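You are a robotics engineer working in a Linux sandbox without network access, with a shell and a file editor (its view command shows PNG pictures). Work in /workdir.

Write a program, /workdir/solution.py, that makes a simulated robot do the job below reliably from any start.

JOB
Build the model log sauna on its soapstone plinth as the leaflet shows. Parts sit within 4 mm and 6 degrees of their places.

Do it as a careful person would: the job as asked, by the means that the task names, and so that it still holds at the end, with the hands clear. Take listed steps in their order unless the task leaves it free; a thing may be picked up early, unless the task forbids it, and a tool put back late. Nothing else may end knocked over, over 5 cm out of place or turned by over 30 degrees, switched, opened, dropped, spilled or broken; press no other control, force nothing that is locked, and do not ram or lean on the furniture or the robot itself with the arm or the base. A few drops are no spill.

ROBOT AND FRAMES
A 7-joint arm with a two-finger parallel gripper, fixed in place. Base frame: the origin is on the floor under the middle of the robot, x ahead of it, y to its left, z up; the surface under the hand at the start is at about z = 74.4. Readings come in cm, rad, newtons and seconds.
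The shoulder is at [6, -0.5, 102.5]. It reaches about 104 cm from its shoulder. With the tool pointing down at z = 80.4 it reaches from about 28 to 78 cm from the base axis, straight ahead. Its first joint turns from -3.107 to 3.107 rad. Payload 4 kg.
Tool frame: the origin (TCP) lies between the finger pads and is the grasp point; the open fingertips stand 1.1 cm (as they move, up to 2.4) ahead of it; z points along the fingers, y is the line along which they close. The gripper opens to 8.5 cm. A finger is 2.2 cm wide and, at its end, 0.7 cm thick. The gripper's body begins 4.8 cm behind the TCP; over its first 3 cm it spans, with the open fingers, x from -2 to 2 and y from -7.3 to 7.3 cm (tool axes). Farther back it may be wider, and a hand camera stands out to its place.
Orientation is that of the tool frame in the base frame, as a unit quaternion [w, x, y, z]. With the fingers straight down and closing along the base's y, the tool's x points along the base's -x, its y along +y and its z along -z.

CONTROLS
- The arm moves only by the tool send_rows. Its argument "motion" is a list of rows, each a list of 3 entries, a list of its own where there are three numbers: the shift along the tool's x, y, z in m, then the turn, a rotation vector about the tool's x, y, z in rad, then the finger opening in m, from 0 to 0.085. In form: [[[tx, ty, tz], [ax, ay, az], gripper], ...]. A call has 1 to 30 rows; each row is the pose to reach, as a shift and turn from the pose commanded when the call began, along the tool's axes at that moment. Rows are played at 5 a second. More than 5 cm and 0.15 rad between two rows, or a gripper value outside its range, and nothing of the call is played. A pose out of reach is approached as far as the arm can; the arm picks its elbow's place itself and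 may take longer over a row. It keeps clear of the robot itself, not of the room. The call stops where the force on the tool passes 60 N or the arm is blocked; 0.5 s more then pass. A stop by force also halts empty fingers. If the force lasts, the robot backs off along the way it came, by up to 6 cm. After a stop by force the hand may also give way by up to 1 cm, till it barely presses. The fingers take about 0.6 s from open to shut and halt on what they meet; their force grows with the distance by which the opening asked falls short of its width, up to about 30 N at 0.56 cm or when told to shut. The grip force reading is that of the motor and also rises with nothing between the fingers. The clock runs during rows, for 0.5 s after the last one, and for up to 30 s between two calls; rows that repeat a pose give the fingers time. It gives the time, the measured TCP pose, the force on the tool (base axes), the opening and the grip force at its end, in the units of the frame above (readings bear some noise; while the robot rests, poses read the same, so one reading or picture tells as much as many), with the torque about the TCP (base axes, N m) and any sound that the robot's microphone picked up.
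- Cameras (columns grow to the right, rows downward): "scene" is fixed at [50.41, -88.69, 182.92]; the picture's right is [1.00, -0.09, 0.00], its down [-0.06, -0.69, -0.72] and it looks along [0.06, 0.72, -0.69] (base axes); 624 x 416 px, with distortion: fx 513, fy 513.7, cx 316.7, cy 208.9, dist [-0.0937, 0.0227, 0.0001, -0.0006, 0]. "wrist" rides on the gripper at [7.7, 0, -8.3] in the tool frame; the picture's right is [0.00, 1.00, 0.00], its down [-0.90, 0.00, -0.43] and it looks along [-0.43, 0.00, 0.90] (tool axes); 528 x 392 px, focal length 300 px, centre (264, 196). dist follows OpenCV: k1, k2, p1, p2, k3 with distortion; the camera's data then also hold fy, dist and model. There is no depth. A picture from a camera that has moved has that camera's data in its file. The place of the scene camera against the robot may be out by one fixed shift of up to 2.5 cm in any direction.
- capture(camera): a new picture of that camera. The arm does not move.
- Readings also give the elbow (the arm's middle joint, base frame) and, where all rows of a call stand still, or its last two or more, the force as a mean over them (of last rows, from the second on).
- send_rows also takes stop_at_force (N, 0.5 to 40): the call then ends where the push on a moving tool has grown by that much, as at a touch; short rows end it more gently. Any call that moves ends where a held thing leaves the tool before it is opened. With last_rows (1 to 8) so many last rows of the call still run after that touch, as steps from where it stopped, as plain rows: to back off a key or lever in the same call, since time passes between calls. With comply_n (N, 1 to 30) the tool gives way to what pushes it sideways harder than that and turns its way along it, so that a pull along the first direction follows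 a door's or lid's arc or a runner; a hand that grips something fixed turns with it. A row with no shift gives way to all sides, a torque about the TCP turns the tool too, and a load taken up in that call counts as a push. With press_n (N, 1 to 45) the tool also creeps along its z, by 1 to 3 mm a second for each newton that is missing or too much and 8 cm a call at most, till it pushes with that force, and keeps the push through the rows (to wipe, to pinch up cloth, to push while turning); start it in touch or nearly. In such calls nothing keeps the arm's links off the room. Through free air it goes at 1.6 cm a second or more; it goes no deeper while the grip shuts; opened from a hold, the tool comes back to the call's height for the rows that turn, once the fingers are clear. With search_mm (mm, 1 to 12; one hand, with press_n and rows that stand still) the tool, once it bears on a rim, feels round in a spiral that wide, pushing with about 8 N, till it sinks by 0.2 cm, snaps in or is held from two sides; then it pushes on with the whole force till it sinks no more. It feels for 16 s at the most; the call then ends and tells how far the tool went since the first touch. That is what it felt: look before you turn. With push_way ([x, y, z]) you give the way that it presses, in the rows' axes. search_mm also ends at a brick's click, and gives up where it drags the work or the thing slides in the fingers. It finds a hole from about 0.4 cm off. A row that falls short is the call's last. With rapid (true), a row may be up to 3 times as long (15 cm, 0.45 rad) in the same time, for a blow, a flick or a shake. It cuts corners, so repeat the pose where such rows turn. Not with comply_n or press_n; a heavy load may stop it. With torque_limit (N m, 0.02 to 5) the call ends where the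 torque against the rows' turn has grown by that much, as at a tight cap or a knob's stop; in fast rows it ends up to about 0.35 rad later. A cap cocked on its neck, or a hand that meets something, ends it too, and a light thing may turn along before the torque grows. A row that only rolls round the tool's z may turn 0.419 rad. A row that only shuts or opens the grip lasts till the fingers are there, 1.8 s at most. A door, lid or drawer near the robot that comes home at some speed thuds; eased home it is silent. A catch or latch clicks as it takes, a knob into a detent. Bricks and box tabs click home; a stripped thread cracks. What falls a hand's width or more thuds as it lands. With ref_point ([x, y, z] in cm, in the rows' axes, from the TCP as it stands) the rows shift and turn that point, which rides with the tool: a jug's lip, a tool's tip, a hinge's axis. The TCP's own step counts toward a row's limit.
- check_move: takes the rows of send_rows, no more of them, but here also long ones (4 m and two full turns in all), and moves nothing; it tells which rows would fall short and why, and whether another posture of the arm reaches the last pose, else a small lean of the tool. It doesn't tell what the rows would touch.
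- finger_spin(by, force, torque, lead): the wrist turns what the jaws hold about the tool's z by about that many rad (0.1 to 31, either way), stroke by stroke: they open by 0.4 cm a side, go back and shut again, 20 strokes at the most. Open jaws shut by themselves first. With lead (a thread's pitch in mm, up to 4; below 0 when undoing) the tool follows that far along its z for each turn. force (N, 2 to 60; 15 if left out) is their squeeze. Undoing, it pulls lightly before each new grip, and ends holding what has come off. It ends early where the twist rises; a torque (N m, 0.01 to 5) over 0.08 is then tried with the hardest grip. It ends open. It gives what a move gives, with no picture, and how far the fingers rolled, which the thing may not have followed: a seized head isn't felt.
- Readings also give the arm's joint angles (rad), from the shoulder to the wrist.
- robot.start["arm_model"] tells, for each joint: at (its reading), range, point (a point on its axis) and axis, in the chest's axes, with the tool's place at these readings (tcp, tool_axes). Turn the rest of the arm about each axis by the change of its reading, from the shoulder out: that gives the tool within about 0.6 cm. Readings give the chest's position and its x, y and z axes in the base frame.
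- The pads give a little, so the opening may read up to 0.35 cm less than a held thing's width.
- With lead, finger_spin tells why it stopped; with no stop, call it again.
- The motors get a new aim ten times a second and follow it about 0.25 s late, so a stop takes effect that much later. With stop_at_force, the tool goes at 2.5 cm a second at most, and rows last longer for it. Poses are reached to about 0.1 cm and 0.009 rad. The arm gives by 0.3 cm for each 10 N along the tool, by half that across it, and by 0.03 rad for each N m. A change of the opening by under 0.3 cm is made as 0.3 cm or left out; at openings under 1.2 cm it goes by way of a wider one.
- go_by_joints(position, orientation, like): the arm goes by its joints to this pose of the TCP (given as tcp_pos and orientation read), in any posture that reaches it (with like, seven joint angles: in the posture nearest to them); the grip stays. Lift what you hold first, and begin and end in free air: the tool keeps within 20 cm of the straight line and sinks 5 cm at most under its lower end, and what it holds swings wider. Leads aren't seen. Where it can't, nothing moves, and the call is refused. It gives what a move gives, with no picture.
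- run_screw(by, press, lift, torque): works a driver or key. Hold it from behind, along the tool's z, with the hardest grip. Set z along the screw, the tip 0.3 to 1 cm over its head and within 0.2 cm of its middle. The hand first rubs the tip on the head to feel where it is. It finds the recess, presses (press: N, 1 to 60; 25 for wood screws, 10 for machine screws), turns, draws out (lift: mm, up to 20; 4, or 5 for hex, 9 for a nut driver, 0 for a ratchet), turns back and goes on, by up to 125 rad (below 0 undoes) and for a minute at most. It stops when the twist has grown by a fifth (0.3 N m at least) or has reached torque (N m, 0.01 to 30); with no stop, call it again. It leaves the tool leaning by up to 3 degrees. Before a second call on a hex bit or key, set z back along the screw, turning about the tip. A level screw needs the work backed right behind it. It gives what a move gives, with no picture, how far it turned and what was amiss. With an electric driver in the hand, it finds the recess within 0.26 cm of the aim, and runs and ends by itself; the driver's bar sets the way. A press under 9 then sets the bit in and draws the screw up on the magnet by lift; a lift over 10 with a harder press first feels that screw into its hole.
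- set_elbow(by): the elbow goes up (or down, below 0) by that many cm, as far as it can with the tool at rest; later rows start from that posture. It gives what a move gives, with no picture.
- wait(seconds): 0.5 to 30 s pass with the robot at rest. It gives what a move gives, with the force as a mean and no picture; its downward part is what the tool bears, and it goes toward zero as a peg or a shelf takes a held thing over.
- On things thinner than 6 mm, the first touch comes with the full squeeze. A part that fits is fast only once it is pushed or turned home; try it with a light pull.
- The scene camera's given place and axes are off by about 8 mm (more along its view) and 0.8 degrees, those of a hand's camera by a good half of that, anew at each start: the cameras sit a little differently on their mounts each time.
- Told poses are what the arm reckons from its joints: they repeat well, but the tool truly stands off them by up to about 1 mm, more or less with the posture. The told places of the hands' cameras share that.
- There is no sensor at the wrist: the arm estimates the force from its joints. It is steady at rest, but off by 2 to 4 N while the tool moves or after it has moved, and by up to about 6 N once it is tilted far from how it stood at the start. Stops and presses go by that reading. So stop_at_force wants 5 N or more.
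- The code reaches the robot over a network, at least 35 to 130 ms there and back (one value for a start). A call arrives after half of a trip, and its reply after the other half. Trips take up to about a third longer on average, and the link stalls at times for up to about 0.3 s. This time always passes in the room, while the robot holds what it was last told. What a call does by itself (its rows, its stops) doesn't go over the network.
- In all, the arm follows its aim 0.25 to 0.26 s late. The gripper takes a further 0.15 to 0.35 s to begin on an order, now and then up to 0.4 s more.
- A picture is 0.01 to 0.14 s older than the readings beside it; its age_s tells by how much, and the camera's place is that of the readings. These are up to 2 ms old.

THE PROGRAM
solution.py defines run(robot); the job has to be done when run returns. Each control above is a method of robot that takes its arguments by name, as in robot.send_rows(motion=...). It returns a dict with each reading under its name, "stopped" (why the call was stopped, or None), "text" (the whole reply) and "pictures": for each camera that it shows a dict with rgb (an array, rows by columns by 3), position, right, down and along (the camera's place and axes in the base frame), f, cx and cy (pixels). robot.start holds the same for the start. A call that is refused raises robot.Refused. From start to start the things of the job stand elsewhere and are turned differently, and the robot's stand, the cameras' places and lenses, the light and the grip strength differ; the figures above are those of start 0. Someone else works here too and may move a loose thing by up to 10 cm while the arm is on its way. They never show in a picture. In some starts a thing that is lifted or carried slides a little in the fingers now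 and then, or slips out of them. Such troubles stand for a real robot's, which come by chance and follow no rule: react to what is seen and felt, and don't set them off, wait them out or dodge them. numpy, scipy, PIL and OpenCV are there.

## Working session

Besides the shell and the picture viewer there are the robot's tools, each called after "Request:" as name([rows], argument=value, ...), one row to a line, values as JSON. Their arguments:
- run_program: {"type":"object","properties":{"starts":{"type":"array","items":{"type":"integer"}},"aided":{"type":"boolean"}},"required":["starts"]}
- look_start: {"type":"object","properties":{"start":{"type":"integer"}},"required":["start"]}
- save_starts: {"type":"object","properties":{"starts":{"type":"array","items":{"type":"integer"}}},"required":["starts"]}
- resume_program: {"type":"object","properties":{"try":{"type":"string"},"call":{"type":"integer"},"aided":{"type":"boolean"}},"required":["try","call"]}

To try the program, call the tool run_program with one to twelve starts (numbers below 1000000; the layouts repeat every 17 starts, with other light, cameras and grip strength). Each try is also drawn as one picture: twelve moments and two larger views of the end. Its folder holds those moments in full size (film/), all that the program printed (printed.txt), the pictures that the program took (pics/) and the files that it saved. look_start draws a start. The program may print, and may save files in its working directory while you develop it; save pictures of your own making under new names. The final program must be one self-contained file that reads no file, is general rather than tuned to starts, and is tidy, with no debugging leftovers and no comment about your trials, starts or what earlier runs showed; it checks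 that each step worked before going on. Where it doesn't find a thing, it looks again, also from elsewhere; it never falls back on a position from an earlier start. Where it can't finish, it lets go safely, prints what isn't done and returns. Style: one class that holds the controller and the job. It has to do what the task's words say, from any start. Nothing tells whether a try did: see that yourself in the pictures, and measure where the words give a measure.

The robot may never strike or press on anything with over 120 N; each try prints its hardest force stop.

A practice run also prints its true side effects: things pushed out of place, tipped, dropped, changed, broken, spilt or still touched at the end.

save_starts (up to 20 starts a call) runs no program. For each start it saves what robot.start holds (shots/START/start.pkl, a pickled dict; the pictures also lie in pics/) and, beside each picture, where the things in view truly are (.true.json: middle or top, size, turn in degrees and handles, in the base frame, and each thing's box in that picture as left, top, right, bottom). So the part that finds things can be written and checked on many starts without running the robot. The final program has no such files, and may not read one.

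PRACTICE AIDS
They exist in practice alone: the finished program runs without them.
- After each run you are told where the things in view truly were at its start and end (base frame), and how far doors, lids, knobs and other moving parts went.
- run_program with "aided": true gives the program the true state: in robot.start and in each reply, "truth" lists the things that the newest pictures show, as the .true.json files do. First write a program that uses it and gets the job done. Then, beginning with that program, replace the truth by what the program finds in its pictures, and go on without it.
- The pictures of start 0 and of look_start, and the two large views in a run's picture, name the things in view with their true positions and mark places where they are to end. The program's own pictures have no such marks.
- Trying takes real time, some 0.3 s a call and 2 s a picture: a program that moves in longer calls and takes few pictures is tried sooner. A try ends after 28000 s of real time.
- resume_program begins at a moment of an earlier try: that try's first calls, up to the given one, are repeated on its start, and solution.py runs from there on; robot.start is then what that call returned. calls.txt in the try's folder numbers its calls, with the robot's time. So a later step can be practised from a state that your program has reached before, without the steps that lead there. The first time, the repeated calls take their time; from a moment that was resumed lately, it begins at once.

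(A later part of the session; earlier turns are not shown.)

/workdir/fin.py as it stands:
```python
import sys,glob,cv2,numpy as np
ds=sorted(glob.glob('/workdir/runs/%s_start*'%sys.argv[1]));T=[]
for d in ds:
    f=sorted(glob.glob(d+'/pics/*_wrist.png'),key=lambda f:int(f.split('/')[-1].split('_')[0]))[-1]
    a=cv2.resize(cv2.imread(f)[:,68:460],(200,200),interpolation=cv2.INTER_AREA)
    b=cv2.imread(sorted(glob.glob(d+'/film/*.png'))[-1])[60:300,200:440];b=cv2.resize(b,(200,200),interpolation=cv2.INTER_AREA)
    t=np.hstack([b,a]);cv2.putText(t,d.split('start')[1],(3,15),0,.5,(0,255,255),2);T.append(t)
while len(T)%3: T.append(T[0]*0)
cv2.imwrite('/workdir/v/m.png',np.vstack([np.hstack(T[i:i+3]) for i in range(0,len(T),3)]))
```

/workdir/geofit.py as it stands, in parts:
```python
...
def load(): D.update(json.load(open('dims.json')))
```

Request:
run_program(starts=[300,301,302,303,304,305,306,307,308,309,310,311])

```text
start 300: the program ran to its end; ended at 825 s after 434 calls; force stops 0; side effects: none; picture: runs/039_start300/film.png
truly, at the start (base frame, cm): soapstone plinth middle [35.0, 41.2, 74.9], turned 33.0 degrees; short log middle [-13.2, 55.2, 74.8], turned -51.0 degrees; short log middle [4.2, 42.7, 74.8], turned -40.0 degrees; short log middle [-4.5, 56.2, 74.8], turned -34.0 degrees; short log middle [8.4, 44.8, 74.8], turned -42.0 degrees; short log middle [-1.4, 60.1, 74.8], turned -47.0 degrees; short log middle [11.8, 47.0, 74.8], turned -40.0 degrees; long log middle [4.1, 62.2, 74.8], turned -46.0 degrees; long log middle [5.4, 68.5, 74.8], turned -39.0 degrees; long log middle [8.4, 72.7, 74.8], turned -42.0 degrees; long log middle [25.6, 77.1, 74.8], turned 67.0 degrees; stub log middle [25.2, 56.4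, 74.8], turned -52.0 degrees; stub log middle [28.8, 62.7, 74.8], turned 175.0 degrees; stub log middle [20.0, 30.5, 74.8], turned -176.0 degrees; stub log middle [14.1, 79.0, 74.8], turned 10.0 degrees; log gable middle [31.2, 20.2, 76.5], turned -65.0 degrees
truly, at the end (base frame, cm): soapstone plinth middle [35.0, 41.2, 74.9], turned 33.0 degrees; short log middle [29.1, 37.7, 76.2], turned 123.0 degrees; short log middle [40.4, 45.2, 78.8], turned 123.0 degrees; short log middle [40.5, 45.1, 76.2], turned 123.0 degrees; short log middle [40.5, 45.2, 81.4], turned 123.0 degrees; short log middle [29.1, 37.7, 78.8], turned 123.0 degrees; short log middle [29.1, 37.7, 81.4], turned 123.0 degrees; long log middle [32.3, 45.2, 80.1], turned -147.0 degrees; long log middle [32.3, 45.2, 82.7], turned 33.0 degrees; long log middle [32.3, 45.3, 77.5], turned -147.0 degrees; long log middle [37.2, 37.6, 82.7], turned 33.0 degrees; stub log middle [32.3, 34.4, 80.1], turned -147.0 degrees; stub log middle [32.2, 34.4, 77.5], turned -147.0 degrees; log gable middle [29.1, 37.7, 85.7], turned -57.0 degrees; dark model roof middle [34.8, 41.4, 87.6], turned 33.0 degrees; model chimney middle [34.8, 41.4, 92.8], turned 33.0 degrees
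The sauna is built.

start 301: the program ran to its end; ended at 983 s after 487 calls; force stops 0; side effects: none; picture: runs/039_start301/film.png
truly, at the start (base frame, cm): soapstone plinth middle [46.4, 36.2, 75.1], turned -39.0 degrees; short log middle [5.6, 51.4, 75.0], turned -40.0 degrees; short log middle [22.2, 37.8, 75.0], turned -36.0 degrees; short log middle [10.9, 53.0, 75.0], turned -39.0 degrees; short log middle [37.1, 54.1, 75.0], turned -125.0 degrees; short log middle [10.5, 60.0, 75.0], turned -55.0 degrees; short log middle [41.7, 19.3, 75.0], turned -41.0 degrees; long log middle [20.0, 58.5, 75.0], turned -39.0 degrees; long log middle [23.9, 60.3, 75.0], turned -39.0 degrees; long log middle [25.8, 63.3, 75.0], turned -41.0 degrees; long log middle [35.5, 79.8, 75.0], turned 52.0 degrees; stub log middle [29.1, 42.4, 75.0], turned -65.0 degrees; stub log middle [33.6, 29.8, 75.0], turned 16.0 degrees; stub log middle [49.9, 50.8, 75.0], turned 168.0 degrees; stub log middle [62.8, 42.4, 75.0], turned -150.0 degrees; log gable middle [75.8, 3.6, 76.7], turned 142.0 degrees
truly, at the end (base frame, cm): soapstone plinth middle [46.4, 36.2, 75.1], turned -39.0 degrees; short log middle [51.8, 32.1, 79.0], turned -129.0 degrees; short log middle [51.8, 32.1, 76.5], turned -130.0 degrees; short log middle [51.8, 32.1, 81.6], turned -129.0 degrees; short log middle [41.3, 40.8, 76.5], turned 51.0 degrees; long log middle [49.3, 39.9, 80.3], turned -40.0 degrees; long log middle [43.6, 33.0, 82.9], turned 141.0 degrees; long log middle [49.4, 39.9, 82.9], turned 141.0 degrees; long log middle [49.4, 39.9, 77.7], turned -39.0 degrees; stub log middle [48.2, 29.2, 77.7], turned -40.0 degrees; stub log middle [48.3, 29.2, 80.3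], turned -39.0 degrees; red model door middle [43.7, 33.0, 78.4], turned -40.0 degrees; dark model roof middle [46.5, 36.5, 87.8], turned -39.0 degrees; model chimney middle [46.5, 36.5, 93.0], turned 51.0 degrees
The sauna is built.

start 302: the program ran to its end; ended at 793 s after 421 calls; force stops 0; side effects: none; picture: runs/039_start302/film.png
truly, at the start (base frame, cm): soapstone plinth middle [49.1, 28.0, 76.2], turned -50.0 degrees; short log middle [7.4, 56.3, 76.1], turned 120.0 degrees; short log middle [28.2, 46.6, 76.1], turned -47.0 degrees; short log middle [20.7, 69.6, 76.1], turned -148.0 degrees; short log middle [38.9, 17.8, 76.1], turned -47.0 degrees; short log middle [41.4, 71.4, 76.1], turned 141.0 degrees; short log middle [24.8, 37.4, 76.1], turned 97.0 degrees; long log middle [26.3, 56.6, 76.1], turned -45.0 degrees; long log middle [29.6, 59.3, 76.1], turned -50.0 degrees; long log middle [34.2, 63.0, 76.1], turned -55.0 degrees; long log middle [36.2, 67.2, 76.1], turned -52.0 degrees; stub log middle [39.9, 45.0, 76.1], turned -44.0 degrees; stub log middle [43.6, 51.6, 76.1], turned -172.0 degrees; stub log middle [15.3, 54.6, 76.1], turned -54.0 degrees; stub log middle [54.4, 45.7, 76.1], turned 66.0 degrees; log gable middle [58.6, 9.7, 77.8], turned -79.0 degrees
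truly, at the end (base frame, cm): soapstone plinth middle [49.1, 28.0, 76.2], turned -50.0 degrees; short log middle [53.6, 23.0, 77.5], turned 40.0 degrees; short log middle [53.6, 23.0, 80.1], turned -140.0 degrees; short log middle [44.9, 33.5, 77.5], turned -140.0 degrees; short log middle [53.6, 23.0, 82.7], turned -140.0 degrees; long log middle [52.7, 31.2, 78.8], turned -50.0 degrees; long log middle [52.8, 31.1, 81.4], turned 130.0 degrees; long log middle [52.7, 31.1, 84.0], turned -50.0 degrees; long log middle [45.8, 25.3, 84.0], turned -50.0 degrees; stub log middle [49.6, 20.9, 78.8], turned -50.0 degrees; stub log middle [49.6, 20.9, 81.4], turned -50.0 degrees; dark model roof middle [49.3, 28.2, 88.9], turned -50.0 degrees; model chimney middle [49.3, 28.3, 94.1], turned -50.0 degrees
The sauna is built.

start 303: the program ran to its end; ended at 960 s after 492 calls; force stops 0; side effects: none; picture: runs/039_start303/film.png
truly, at the start (base frame, cm): soapstone plinth middle [54.0, 29.8, 74.3], turned -48.0 degrees; short log middle [13.7, 52.0, 74.3], turned 140.0 degrees; short log middle [25.3, 38.8, 74.3], turned -35.0 degrees; short log middle [20.5, 52.2, 74.3], turned 136.0 degrees; short log middle [32.8, 38.6, 74.3], turned -45.0 degrees; short log middle [23.4, 54.9, 74.3], turned -43.0 degrees; short log middle [37.0, 28.4, 74.3], turned -45.0 degrees; long log middle [23.7, 61.5, 74.3], turned 128.0 degrees; long log middle [31.8, 60.6, 74.3], turned -46.0 degrees; long log middle [38.4, 60.5, 74.3], turned -40.0 degrees; long log middle [40.8, 65.8, 74.3], turned -46.0 degrees; stub log middle [64.2, 37.9, 74.3], turned 166.0 degrees; stub log middle [39.8, 41.4, 74.3], turned 29.0 degrees; stub log middle [50.6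, 51.4, 74.3], turned 68.0 degrees; stub log middle [41.6, 77.3, 74.3], turned 27.0 degrees; log gable middle [64.6, 12.0, 75.9], turned -40.0 degrees
truly, at the end (base frame, cm): soapstone plinth middle [54.0, 29.8, 74.3], turned -48.0 degrees; short log middle [49.7, 35.0, 75.7], turned 42.0 degrees; short log middle [49.7, 35.0, 80.9], turned -138.0 degrees; short log middle [49.6, 35.0, 78.3], turned 42.0 degrees; short log middle [58.8, 24.9, 75.7], turned -138.0 degrees; long log middle [57.5, 33.0, 77.0], turned 132.0 degrees; long log middle [57.6, 33.0, 82.1], turned -48.0 degrees; long log middle [57.6, 33.0, 79.6], turned -48.0 degrees; long log middle [50.9, 27.0, 82.1], turned -48.0 degrees; stub log middle [47.0, 31.3, 77.0], turned 132.0 degrees; stub log middle [46.9, 31.3, 79.6], turned 132.0 degrees; log gable middle [49.6, 35.0, 85.1], turned 42.0 degrees; dark model roof middle [54.3, 29.9, 87.1], turned -48.0 degrees; model chimney middle [54.3, 29.9, 92.3], turned -48.0 degrees
The sauna is built.

start 304: the program ran to its end; ended at 803 s after 436 calls; force stops 0; side effects: none; picture: runs/039_start304/film.png
truly, at the start (base frame, cm): soapstone plinth middle [40.2, 35.6, 75.9], turned -38.0 degrees; short log middle [-3.7, 63.0, 75.8], turned -134.0 degrees; short log middle [16.5, 35.1, 75.8], turned -45.0 degrees; short log middle [0.1, 51.1, 75.8], turned -51.0 degrees; short log middle [15.3, 43.6, 75.8], turned -46.0 degrees; short log middle [4.8, 57.5, 75.8], turned -27.0 degrees; short log middle [22.0, 44.6, 75.8], turned -36.0 degrees; long log middle [25.0, 76.8, 75.8], turned 145.0 degrees; long log middle [21.9, 54.4, 75.8], turned -52.0 degrees; long log middle [21.3, 62.8, 75.8], turned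 137.0 degrees; long log middle [20.5, 71.4, 75.8], turned -33.0 degrees; stub log middle [35.3, 21.7, 75.8], turned -27.0 degrees; stub log middle [26.1, 27.5, 75.8], turned -26.0 degrees; stub log middle [50.7, 51.2, 75.8], turned 151.0 degrees; stub log middle [53.7, 30.3, 75.8], turned 53.0 degrees; log gable middle [50.0, 15.9, 77.5], turned 135.0 degrees
truly, at the end (base frame, cm): soapstone plinth middle [40.2, 35.6, 75.9], turned -38.0 degrees; short log middle [45.7, 31.6, 79.8], turned -128.0 degrees; short log middle [45.7, 31.7, 77.3], turned 52.0 degrees; short log middle [35.0, 40.1, 79.8], turned -129.0 degrees; short log middle [45.7, 31.7, 82.4], turned 52.0 degrees; short log middle [34.9, 40.0, 77.3], turned 52.0 degrees; short log middle [35.0, 40.1, 82.4], turned -128.0 degrees; long log middle [37.6, 32.4, 83.7], turned -38.0 degrees; long log middle [43.1, 39.4, 78.6], turned 142.0 degrees; long log middle [43.1, 39.4, 81.1], turned 142.0 degrees; long log middle [43.1, 39.5, 83.7], turned -38.0 degrees; stub log middle [32.9, 35.9, 78.6], turned 142.0 degrees; stub log middle [42.1, 28.7, 78.6], turned -38.0 degrees; stub log middle [42.2, 28.7, 81.1], turned -38.0 degrees; log gable middle [45.7, 31.7, 86.7], turned 52.0 degrees; red model door middle [37.5, 32.3, 79.2], turned 142.0 degrees
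The sauna is built.

start 305: the program ran to its end; ended at 1014 s after 486 calls; force stops 0; side effects: none; picture: runs/039_start305/film.png
truly, at the start (base frame, cm): soapstone plinth middle [55.3, 27.1, 74.7], turned -45.0 degrees; short log middle [18.0, 41.0, 74.6], turned 154.0 degrees; short log middle [31.1, 29.3, 74.6], turned -49.0 degrees; short log middle [17.0, 50.5, 74.6], turned -37.0 degrees; short log middle [32.8, 33.7, 74.6], turned -44.0 degrees; short log middle [24.0, 49.1, 74.6], turned -44.0 degrees; short log middle [36.3, 35.5, 74.6], turned -47.0 degrees; long log middle [31.1, 48.7, 74.6], turned -39.0 degrees; long log middle [30.6, 57.7, 74.6], turned -49.0 degrees; long log middle [35.8, 59.9, 74.6], turned -41.0 degrees; long log middle [39.6, 73.1, 74.6], turned -74.0 degrees; stub log middle [30.8, 23.7, 74.6], turned -47.0 degrees; stub log middle [45.0, 40.9, 74.6], turned -73.0 degrees; stub log middle [54.0, 65.7, 74.6], turned 177.0 degrees; stub log middle [49.6, 44.4, 74.6], turned 135.0 degrees; log gable middle [43.0, 19.0, 76.3], turned -42.0 degrees
truly, at the end (base frame, cm): soapstone plinth middle [55.3, 27.1, 74.7], turned -45.0 degrees; short log middle [50.7, 32.1, 76.0], turned -135.0 degrees; short log middle [60.3, 22.4, 78.6], turned 45.0 degrees; short log middle [60.3, 22.5, 76.0], turned 45.0 degrees; short log middle [50.8, 32.1, 81.2], turned -135.0 degrees; short log middle [50.8, 32.1, 78.6], turned 45.0 degrees; short log middle [60.3, 22.4, 81.2], turned 45.0 degrees; long log middle [58.8, 30.4, 79.9], turned 134.0 degrees; long log middle [58.7, 30.4, 82.5], turned -45.0 degrees; long log middle [58.7, 30.5, 77.3], turned 135.0 degrees; long log middle [52.4, 24.1,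 82.5], turned -45.0 degrees; stub log middle [48.2, 28.3, 79.9], turned 134.0 degrees; stub log middle [56.5, 19.9, 77.3], turned -45.0 degrees; stub log middle [48.1, 28.3, 77.3], turned 135.0 degrees; log gable middle [50.7, 32.1, 85.4], turned -135.0 degrees; red model door middle [52.4, 24.1, 78.0], turned -45.0 degrees
The sauna is built.

start 306: the program ran to its end; ended at 1168 s after 573 calls; force stops 0; side effects: none; picture: runs/039_start306/film.png
truly, at the start (base frame, cm): soapstone plinth middle [55.6, 7.4, 75.7], turned -51.0 degrees; short log middle [21.9, 27.5, 75.6], turned -43.0 degrees; short log middle [33.1, 15.6, 75.6], turned -53.0 degrees; short log middle [23.3, 31.6, 75.6], turned -41.0 degrees; short log middle [40.1, 20.8, 75.6], turned -34.0 degrees; short log middle [30.2, 33.1, 75.6], turned -50.0 degrees; short log middle [62.0, 34.6, 75.6], turned -51.0 degrees; long log middle [35.3, 36.6, 75.6], turned -48.0 degrees; long log middle [35.4, 42.2, 75.6], turned -44.0 degrees; long log middle [41.2, 42.4, 75.6], turned -39.0 degrees; long log middle [42.6, 47.5, 75.6], turned -42.0 degrees; stub log middle [59.1, 30.4, 75.6], turned -34.0 degrees; stub log middle [47.2, 59.6, 75.6], turned -138.0 degrees; stub log middle [55.7, 50.0, 75.6], turned -14.0 degrees; stub log middle [66.9, 22.1, 75.6], turned 33.0 degrees; log gable middle [93.1, -23.2, 77.3], turned -108.0 degrees
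truly, at the end (base frame, cm): soapstone plinth middle [55.6, 7.4, 75.7], turned -51.0 degrees; short log middle [51.5, 12.9, 77.1], turned 38.0 degrees; short log middle [60.0, 2.3, 82.2], turned 39.0 degrees; short log middle [60.1, 2.3, 79.6], turned -142.0 degrees; short log middle [60.0, 2.2, 77.1], turned 38.0 degrees; long log middle [59.4, 10.4, 83.5], turned -52.0 degrees; long log middle [52.3, 4.8, 83.5], turned 128.0 degrees; long log middle [59.3, 10.4, 80.9], turned -52.0 degrees; long log middle [59.3, 10.4, 78.3], turned -52.0 degrees; stub log middle [56.0, 0.2, 78.3], turned -51.0 degrees; stub log middle [56.0, 0.2, 80.9], turned -51.0 degrees; dark model roof middle [55.8, 7.7, 88.4], turned 129.0 degrees; model chimney middle [55.8, 7.7, 93.6], turned -141.0 degrees
The sauna is built.

start 307: the program ran to its end; ended at 1077 s after 561 calls; force stops 0; side effects: none; picture: runs/039_start307/film.png
truly, at the start (base frame, cm): soapstone plinth middle [52.6, 31.8, 74.7], turned -136.0 degrees; short log middle [9.5, 55.8, 74.6], turned -44.0 degrees; short log middle [35.6, 36.6, 74.6], turned 37.0 degrees; short log middle [14.2, 59.2, 74.6], turned -46.0 degrees; short log middle [23.5, 41.0, 74.6], turned -27.0 degrees; short log middle [19.7, 60.4, 74.6], turned -49.0 degrees; short log middle [30.3, 45.5, 74.6], turned -51.0 degrees; long log middle [26.2, 60.6, 74.6], turned -56.0 degrees; long log middle [35.2, 59.0, 74.6], turned -47.0 degrees; long log middle [42.1, 62.0, 74.6], turned -52.0 degrees; long log middle [52.1, 81.7, 74.6], turned -15.0 degrees; stub log middle [39.5, 20.1, 74.6], turned 56.0 degrees; stub log middle [45.6, 47.4, 74.6], turned 106.0 degrees; stub log middle [53.6, 54.0, 74.6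], turned -140.0 degrees; stub log middle [55.5, 50.3, 74.6], turned 44.0 degrees; log gable middle [59.1, 12.7, 76.3], turned -47.0 degrees
truly, at the end (base frame, cm): soapstone plinth middle [52.6, 31.8, 74.7], turned -136.0 degrees; short log middle [57.7, 36.4, 78.6], turned 135.0 degrees; short log middle [47.9, 26.8, 76.0], turned -46.0 degrees; short log middle [47.9, 26.9, 78.6], turned -46.0 degrees; short log middle [47.9, 26.9, 81.2], turned 134.0 degrees; short log middle [57.7, 36.4, 81.2], turned 134.0 degrees; short log middle [57.6, 36.4, 76.0], turned 134.0 degrees; long log middle [55.9, 28.4, 77.3], turned -135.0 degrees; long log middle [49.6, 34.8, 82.5], turned -136.0 degrees; long log middle [56.0, 28.5, 79.9], turned -135.0 degrees; long log middle [55.9, 28.4, 82.5], turned 44.0 degrees; stub log middle [45.5, 30.8, 77.3], turned -136.0 degrees; stub log middle [45.4, 30.7, 79.9], turned -136.0 degrees; log gable middle [47.9, 26.9, 85.4], turned 135.0 degrees; dark model roof middle [52.8, 31.6, 87.4], turned -136.0 degrees; model chimney middle [52.9, 31.6, 92.6], turned -46.0 degrees
The sauna is built.

start 308: the program ran to its end; ended at 752 s after 397 calls; force stops 0; side effects: none; picture: runs/039_start308/film.png
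truly, at the start (base frame, cm): soapstone plinth middle [49.2, 28.5, 74.6], turned -55.0 degrees; short log middle [12.8, 49.9, 74.6], turned -44.0 degrees; short log middle [26.0, 36.2, 74.6], turned -43.0 degrees; short log middle [21.4, 46.7, 74.6], turned -42.0 degrees; short log middle [26.3, 30.5, 74.6], turned 135.0 degrees; short log middle [20.9, 56.1, 74.6], turned -42.0 degrees; short log middle [33.5, 42.8, 74.6], turned -35.0 degrees; long log middle [29.1, 53.9, 74.6], turned -45.0 degrees; long log middle [30.2, 58.6, 74.6], turned -42.0 degrees; long log middle [32.3, 62.4, 74.6], turned -44.0 degrees; long log middle [36.0, 75.8, 74.6], turned -75.0 degrees; stub log middle [43.0, 47.5, 74.6], turned 62.0 degrees; stub log middle [53.4, 54.3, 74.6], turned -95.0 degrees; stub log middle [46.6, 62.9, 74.6], turned 42.0 degrees; stub log middle [54.9, 44.6, 74.6], turned -167.0 degrees; log gable middle [47.9, 9.2, 76.2], turned -49.0 degrees
truly, at the end (base frame, cm): soapstone plinth middle [49.2, 28.5, 74.6], turned -55.0 degrees; short log middle [53.3, 23.0, 76.0], turned 35.0 degrees; short log middle [53.3, 23.0, 81.1], turned 35.0 degrees; short log middle [53.3, 23.0, 78.6], turned 35.0 degrees; long log middle [53.1, 31.2, 79.8], turned -55.0 degrees; long log middle [53.0, 31.2, 82.4], turned 125.0 degrees; long log middle [53.0, 31.2, 77.3], turned -55.0 degrees; long log middle [45.7, 26.0, 82.4], turned -55.0 degrees; stub log middle [49.0, 21.2, 77.3], turned -55.0 degrees; stub log middle [49.1, 21.1, 79.8], turned -55.0 degrees; log gable middle [53.2, 23.0, 85.4], turned 35.0 degrees; dark model roof middle [49.4, 28.6, 87.4], turned -55.0 degrees; model chimney middle [49.4, 28.5, 92.6], turned -55.0 degrees
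The sauna is built.

start 309: the program ran to its end; ended at 1273 s after 665 calls; force stops 0; side effects: none; picture: runs/039_start309/film.png
truly, at the start (base frame, cm): soapstone plinth middle [49.8, 34.3, 75.3], turned -42.0 degrees; short log middle [11.0, 49.9, 75.3], turned -53.0 degrees; short log middle [24.9, 35.5, 75.3], turned -16.0 degrees; short log middle [12.7, 56.5, 75.3], turned -42.0 degrees; short log middle [26.6, 43.3, 75.3], turned -47.0 degrees; short log middle [14.3, 60.4, 75.3], turned -45.0 degrees; short log middle [39.6, 50.3, 75.3], turned -4.0 degrees; long log middle [22.7, 60.2, 75.3], turned -37.0 degrees; long log middle [26.0, 63.4, 75.3], turned -43.0 degrees; long log middle [33.7, 80.1, 75.3], turned -34.0 degrees; long log middle [35.6, 66.3, 75.3], turned -42.0 degrees; stub log middle [51.0, 53.6, 75.3], turned -13.0 degrees; stub log middle [36.8, 28.9, 75.3], turned -51.0 degrees; stub log middle [26.2, 68.4, 75.3], turned -39.0 degrees; stub log middle [65.0, 42.5, 75.3], turned -86.0 degrees; log gable middle [71.1, -1.2, 76.9], turned -18.0 degrees
truly, at the end (base frame, cm): soapstone plinth middle [49.8, 34.3, 75.3], turned -42.0 degrees; short log middle [45.0, 39.1, 79.3], turned 48.0 degrees; short log middle [55.1, 29.9, 79.3], turned -133.0 degrees; short log middle [55.1, 29.9, 81.8], turned 48.0 degrees; short log middle [55.1, 29.9, 76.7], turned -133.0 degrees; short log middle [45.0, 39.1, 76.7], turned 48.0 degrees; long log middle [53.1, 37.8, 80.5], turned -43.0 degrees; long log middle [53.1, 37.8, 83.1], turned -42.0 degrees; long log middle [47.0, 31.2, 83.1], turned 137.0 degrees; long log middle [53.1, 37.8, 78.0], turned 138.0 degrees; stub log middle [51.4, 27.1, 80.5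], turned -42.0 degrees; stub log middle [51.3, 27.2, 78.0], turned -42.0 degrees; log gable middle [55.1, 30.0, 86.1], turned 48.0 degrees; red model door middle [47.0, 31.1, 78.6], turned 138.0 degrees; dark model roof middle [50.0, 34.5, 88.1], turned -42.0 degrees; model chimney middle [50.1, 34.6, 93.3], turned -132.0 degrees
The sauna is built.

start 310: the program ran to its end; ended at 760 s after 404 calls; force stops 0; side effects: none; picture: runs/039_start310/film.png
truly, at the start (base frame, cm): soapstone plinth middle [52.5, 20.8, 75.2], turned -50.0 degrees; short log middle [11.1, 47.5, 75.1], turned 127.0 degrees; short log middle [39.4, 16.6, 75.1], turned -57.0 degrees; short log middle [18.0, 53.1, 75.1], turned -64.0 degrees; short log middle [28.1, 27.7, 75.1], turned -34.0 degrees; short log middle [36.2, 49.9, 75.1], turned 137.0 degrees; short log middle [24.8, 38.5, 75.1], turned -135.0 degrees; long log middle [31.0, 46.5, 75.1], turned -49.0 degrees; long log middle [47.4, 61.1, 75.1], turned 132.0 degrees; long log middle [37.6, 55.3, 75.1], turned -52.0 degrees; long log middle [39.3, 61.2, 75.1], turned -52.0 degrees; stub log middle [74.0, 26.9, 75.1], turned 93.0 degrees; stub log middle [39.2, 34.2, 75.1], turned -51.0 degrees; stub log middle [57.6, 35.7, 75.1], turned -77.0 degrees; stub log middle [62.3, 41.4, 75.1], turned -31.0 degrees; log gable middle [62.8, 2.3, 76.8], turned -13.0 degrees
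truly, at the end (base frame, cm): soapstone plinth middle [52.5, 20.8, 75.2], turned -50.0 degrees; short log middle [48.4, 26.2, 81.7], turned -140.0 degrees; short log middle [57.1, 15.7, 76.5], turned -140.0 degrees; short log middle [48.4, 26.2, 79.1], turned -141.0 degrees; short log middle [57.0, 15.7, 79.1], turned -140.0 degrees; short log middle [57.0, 15.7, 81.7], turned 40.0 degrees; short log middle [48.4, 26.3, 76.5], turned 40.0 degrees; long log middle [56.1, 23.8, 80.4], turned 130.0 degrees; long log middle [49.2, 18.1, 83.0], turned 130.0 degrees; long log middle [56.2, 23.8, 83.0], turned -50.0 degrees; long log middle [56.2, 23.9, 77.8], turned 129.0 degrees; stub log middle [53.0, 13.5, 80.4], turned -50.0 degrees; stub log middle [53.0, 13.6, 77.8], turned -51.0 degrees; stub log middle [45.5, 22.7, 77.8], turned 129.0 degrees; log gable middle [57.0, 15.7, 85.9], turned 40.0 degrees; red model door middle [49.2, 18.1, 78.4], turned -51.0 degrees
The sauna is built.

start 311: the program ran to its end; ended at 808 s after 438 calls; force stops 0; side effects: none; picture: runs/039_start311/film.png
truly, at the start (base frame, cm): soapstone plinth middle [47.5, 34.0, 76.3], turned -45.0 degrees; short log middle [9.4, 53.0, 76.2], turned -46.0 degrees; short log middle [21.5, 40.4, 76.2], turned -69.0 degrees; short log middle [14.6, 56.0, 76.2], turned -57.0 degrees; short log middle [26.7, 44.7, 76.2], turned -47.0 degrees; short log middle [19.0, 59.5, 76.2], turned -49.0 degrees; short log middle [30.5, 46.7, 76.2], turned -44.0 degrees; long log middle [27.3, 58.1, 76.2], turned -54.0 degrees; long log middle [34.6, 57.0, 76.2], turned -47.0 degrees; long log middle [43.4, 66.3, 76.2], turned 45.0 degrees; long log middle [34.7,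 79.2, 76.2], turned -63.0 degrees; stub log middle [32.3, 68.1, 76.2], turned 156.0 degrees; stub log middle [51.7, 51.6, 76.2], turned 38.0 degrees; stub log middle [63.2, 39.8, 76.2], turned 136.0 degrees; stub log middle [49.7, 59.4, 76.2], turned -56.0 degrees; log gable middle [50.9, 15.7, 77.9], turned 40.0 degrees
truly, at the end (base frame, cm): soapstone plinth middle [47.5, 34.0, 76.3], turned -45.0 degrees; short log middle [52.4, 29.4, 80.2], turned -135.0 degrees; short log middle [42.8, 39.0, 77.7], turned 45.0 degrees; short log middle [52.5, 29.4, 77.7], turned -135.0 degrees; short log middle [42.8, 39.0, 80.2], turned 45.0 degrees; short log middle [42.9, 39.0, 82.8], turned 45.0 degrees; long log middle [50.8, 37.4, 81.5], turned 135.0 degrees; long log middle [50.8, 37.4, 78.9], turned 135.0 degrees; long log middle [50.9, 37.4, 84.1], turned 135.0 degrees; long log middle [44.5, 31.0, 84.1], turned -45.0 degrees; stub log middle [40.3, 35.3, 81.5], turned 135.0 degrees; stub log middle [40.3, 35.2, 78.9], turned 135.0 degrees; log gable middle [42.8, 39.1, 87.1], turned -135.0 degrees; red model door middle [44.5, 31.0, 79.6], turned 135.0 degrees; dark model roof middle [47.6, 34.2, 89.0], turned 135.0 degrees; model chimney middle [47.6, 34.2, 94.2], turned 44.0 degrees
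The sauna is built.
```

```bash
cd /workdir; python3 fin.py 039; ls runs/039_start309 | head; cat runs/039_start309/pics/$(ls runs/039_start309/pics | grep json | sed -n 30p) | head -c 700; echo; cut -d' ' -f4- runs/039_start309/calls.txt | sort | uniq -c
```

```text
calls.txt
film
film.png
pics
printed.txt
solution.py
{"position": [53.29, 9.33, 96.3], "right": [-0.9634, 0.2679, -0.0007], "down": [0.2413, 0.8691, 0.4319], "along": [0.1163, 0.4159, -0.9019], "f": 299.5, "cx": 264.0, "cy": 196.0, "age_s": 0.071}
    214 capture
      1 go_by_joints
    450 send_rows
```

View /workdir/v/m.png

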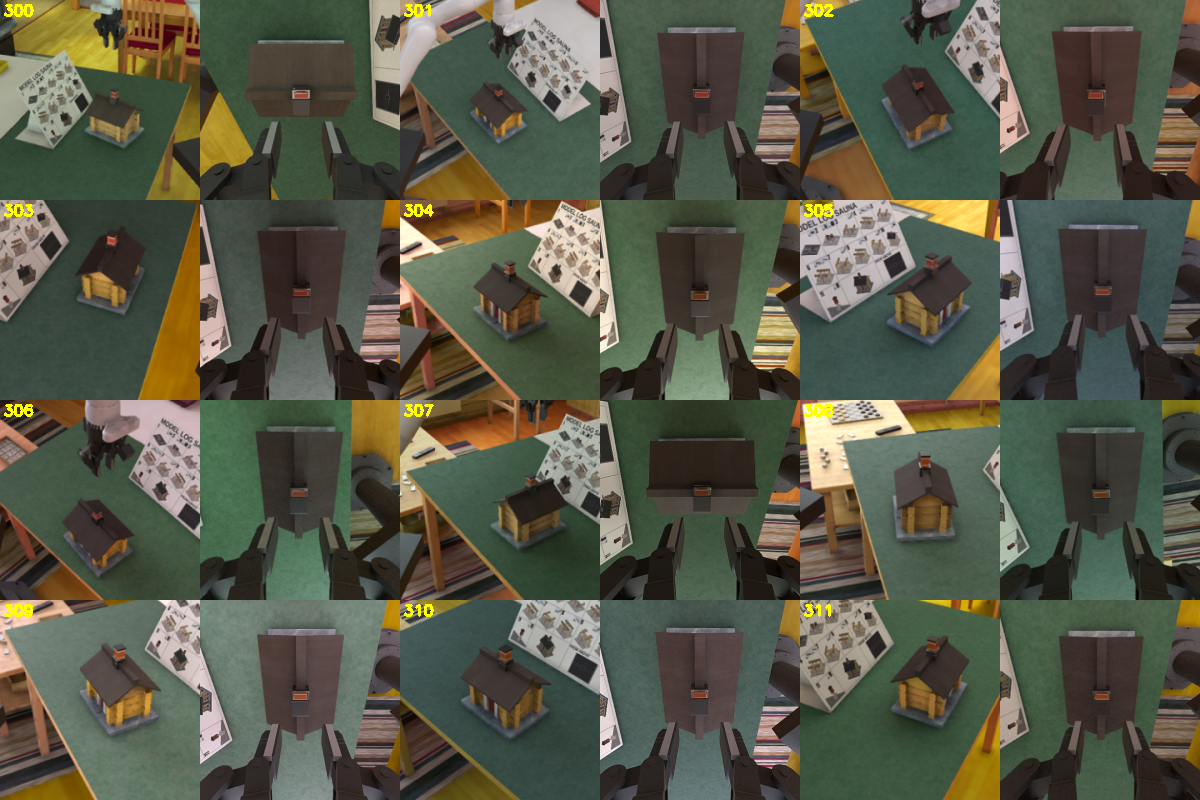

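```bash
cd /workdir && cat > t49.py <<'EOF'
import glob,json,cv2,numpy as np
T=[]
for d in sorted(glob.glob('runs/039_start*')):
    fs=sorted(glob.glob(d+'/pics/*_wrist.png'),key=lambda f:int(f.split('/')[-1].split('_')[0]))
    hi=[json.load(open(f[:-3]+'json'))['position'][2]>114 for f in fs]
    st=[i for i in range(25,len(fs)-5) if all(hi[i:i+5]) and not any(hi[i-3:i])]
    print(d[-3:],len(fs),st)
    for i in st:
        im=np.hstack([cv2.resize(cv2.imread(fs[k])[:,68:460],(210,210),interpolation=cv2.INTER_AREA) for k in (i-2,i-1)])
        cv2.putText(im,d[-3:],(3,16),0,.6,(0,255,255),2);T.append(np.pad(im,((0,4),(0,8),(0,0))))
while len(T)%3:T.append(0*T[0])
cv2.imwrite('v/m.png',np.vstack([np.hstack(T[i:i+3]) for i in range(0,len(T),3)]))
EOF
python3 t49.py
cat > t50.py <<'EOF'
import numpy as np
D={300:((35.0,41.2,33),"s29.1,37.7 s40.4,45.2 s40.5,45.1 s40.5,45.2 l32.3,45.2 l32.3,45.3 l37.2,37.6 t32.3,34.4 t32.2,34.4 r34.8,41.4"),
301:((46.4,36.2,-39),"s51.8,32.1 s41.3,40.8 l49.3,39.9 l43.6,33.0 l49.4,39.9 t48.2,29.2 t48.3,29.2 l43.7,33.0 r46.5,36.5"),
302:((49.1,28.0,-50),"s53.6,23.0 s44.9,33.5 l52.7,31.2 l52.8,31.1 l52.7,31.1 l45.8,25.3 t49.6,20.9 r49.3,28.2 r49.3,28.3"),
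303:((54.0,29.8,-48),"s49.7,35.0 s49.6,35.0 s58.8,24.9 l57.5,33.0 l57.6,33.0 l50.9,27.0 t47.0,31.3 t46.9,31.3 r54.3,29.9"),
304:((40.2,35.6,-38),"s45.7,31.6 s45.7,31.7 s35.0,40.1 s34.9,40.0 l37.6,32.4 l43.1,39.4 l43.1,39.5 t32.9,35.9 t42.1,28.7 t42.2,28.7 l37.5,32.3"),
305:((55.3,27.1,-45),"s50.7,32.1 s60.3,22.4 s60.3,22.5 s50.8,32.1 l58.8,30.4 l58.7,30.4 l58.7,30.5 l52.4,24.1 t48.2,28.3 t56.5,19.9 t48.1,28.3"),
306:((55.6,7.4,-51),"s51.5,12.9 s60.0,2.3 s60.1,2.3 s60.0,2.2 l59.4,10.4 l52.3,4.8 l59.3,10.4 t56.0,0.2 r55.8,7.7"),
307:((52.6,31.8,-136),"s57.7,36.4 s47.9,26.8 s47.9,26.9 s57.6,36.4 l55.9,28.4 l49.6,34.8 l56.0,28.5 t45.5,30.8 t45.4,30.7 r52.8,31.6 r52.9,31.6"),
308:((49.2,28.5,-55),"s53.3,23.0 l53.1,31.2 l53.0,31.2 l45.7,26.0 t49.0,21.2 t49.1,21.1 s53.2,23.0 r49.4,28.6 r49.4,28.5"),
309:((49.8,34.3,-42),"s45.0,39.1 s55.1,29.9 l53.1,37.8 l47.0,31.2 t51.4,27.1 t51.3,27.2 s55.1,30.0 l47.0,31.1 r50.0,34.5 r50.1,34.6"),
310:((52.5,20.8,-50),"s48.4,26.2 s57.1,15.7 s57.0,15.7 s48.4,26.3 l56.1,23.8 l49.2,18.1 l56.2,23.8 l56.2,23.9 t53.0,13.5 t53.0,13.6 t45.5,22.7"),
311:((47.5,34.0,-45),"s52.4,29.4 s42.8,39.0 s52.5,29.4 s42.9,39.0 l50.8,37.4 l50.9,37.4 l44.5,31.0 t40.3,35.3 t40.3,35.2 s42.8,39.1 r47.6,34.2")}
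N={'s':(6.8,0),'l':(0,4.5),'t':(5.9,4.5),'r':(0,0)}
for s,((x,y,a),L) in D.items():
    c,n=np.cos(np.radians(a)),np.sin(np.radians(a))
    print(s,'%.2f'%max(np.linalg.norm(np.abs(np.array([[c,n],[-n,c]])@(np.array(eval(p[1:]))-(x,y))-(0,.25))-N[p[0]]) for p in L.split()),end='; ')
EOF
python3 t50.py; echo; cmp solution.py runs/039_start300/solution.py && echo "solution.py is the tested file"
```

```text
300 133 []
301 159 [41]
302 136 []
303 161 [36]
304 137 []
305 163 [33]
306 191 [31, 65]
307 186 [96, 116]
308 127 []
309 215 [37, 92]
310 128 []
311 139 []
300 0.19; 301 0.16; 302 0.16; 303 0.13; 304 0.16; 305 0.15; 306 0.14; 307 0.15; 308 0.14; 309 0.18; 310 0.15; 311 0.14; 
solution.py is the tested file
```

View /workdir/v/m.png

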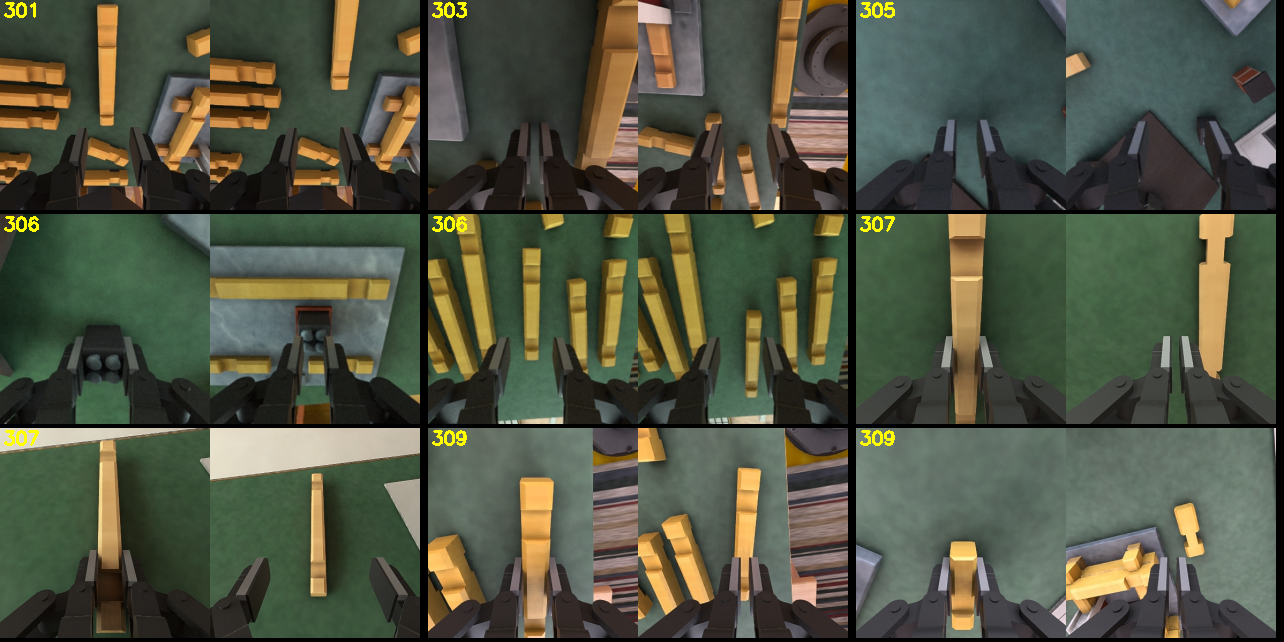

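```bash
cd /workdir && md5sum solution.py && wc -l solution.py && python3 -c "import ast;ast.parse(open('solution.py').read());print('parses')" && grep -nE "open\(|pickle|truth|imwrite" solution.py | head
```

```text
109434273be2f42db7fc3c12a86c8cc0  solution.py
1740 solution.py
parses
```

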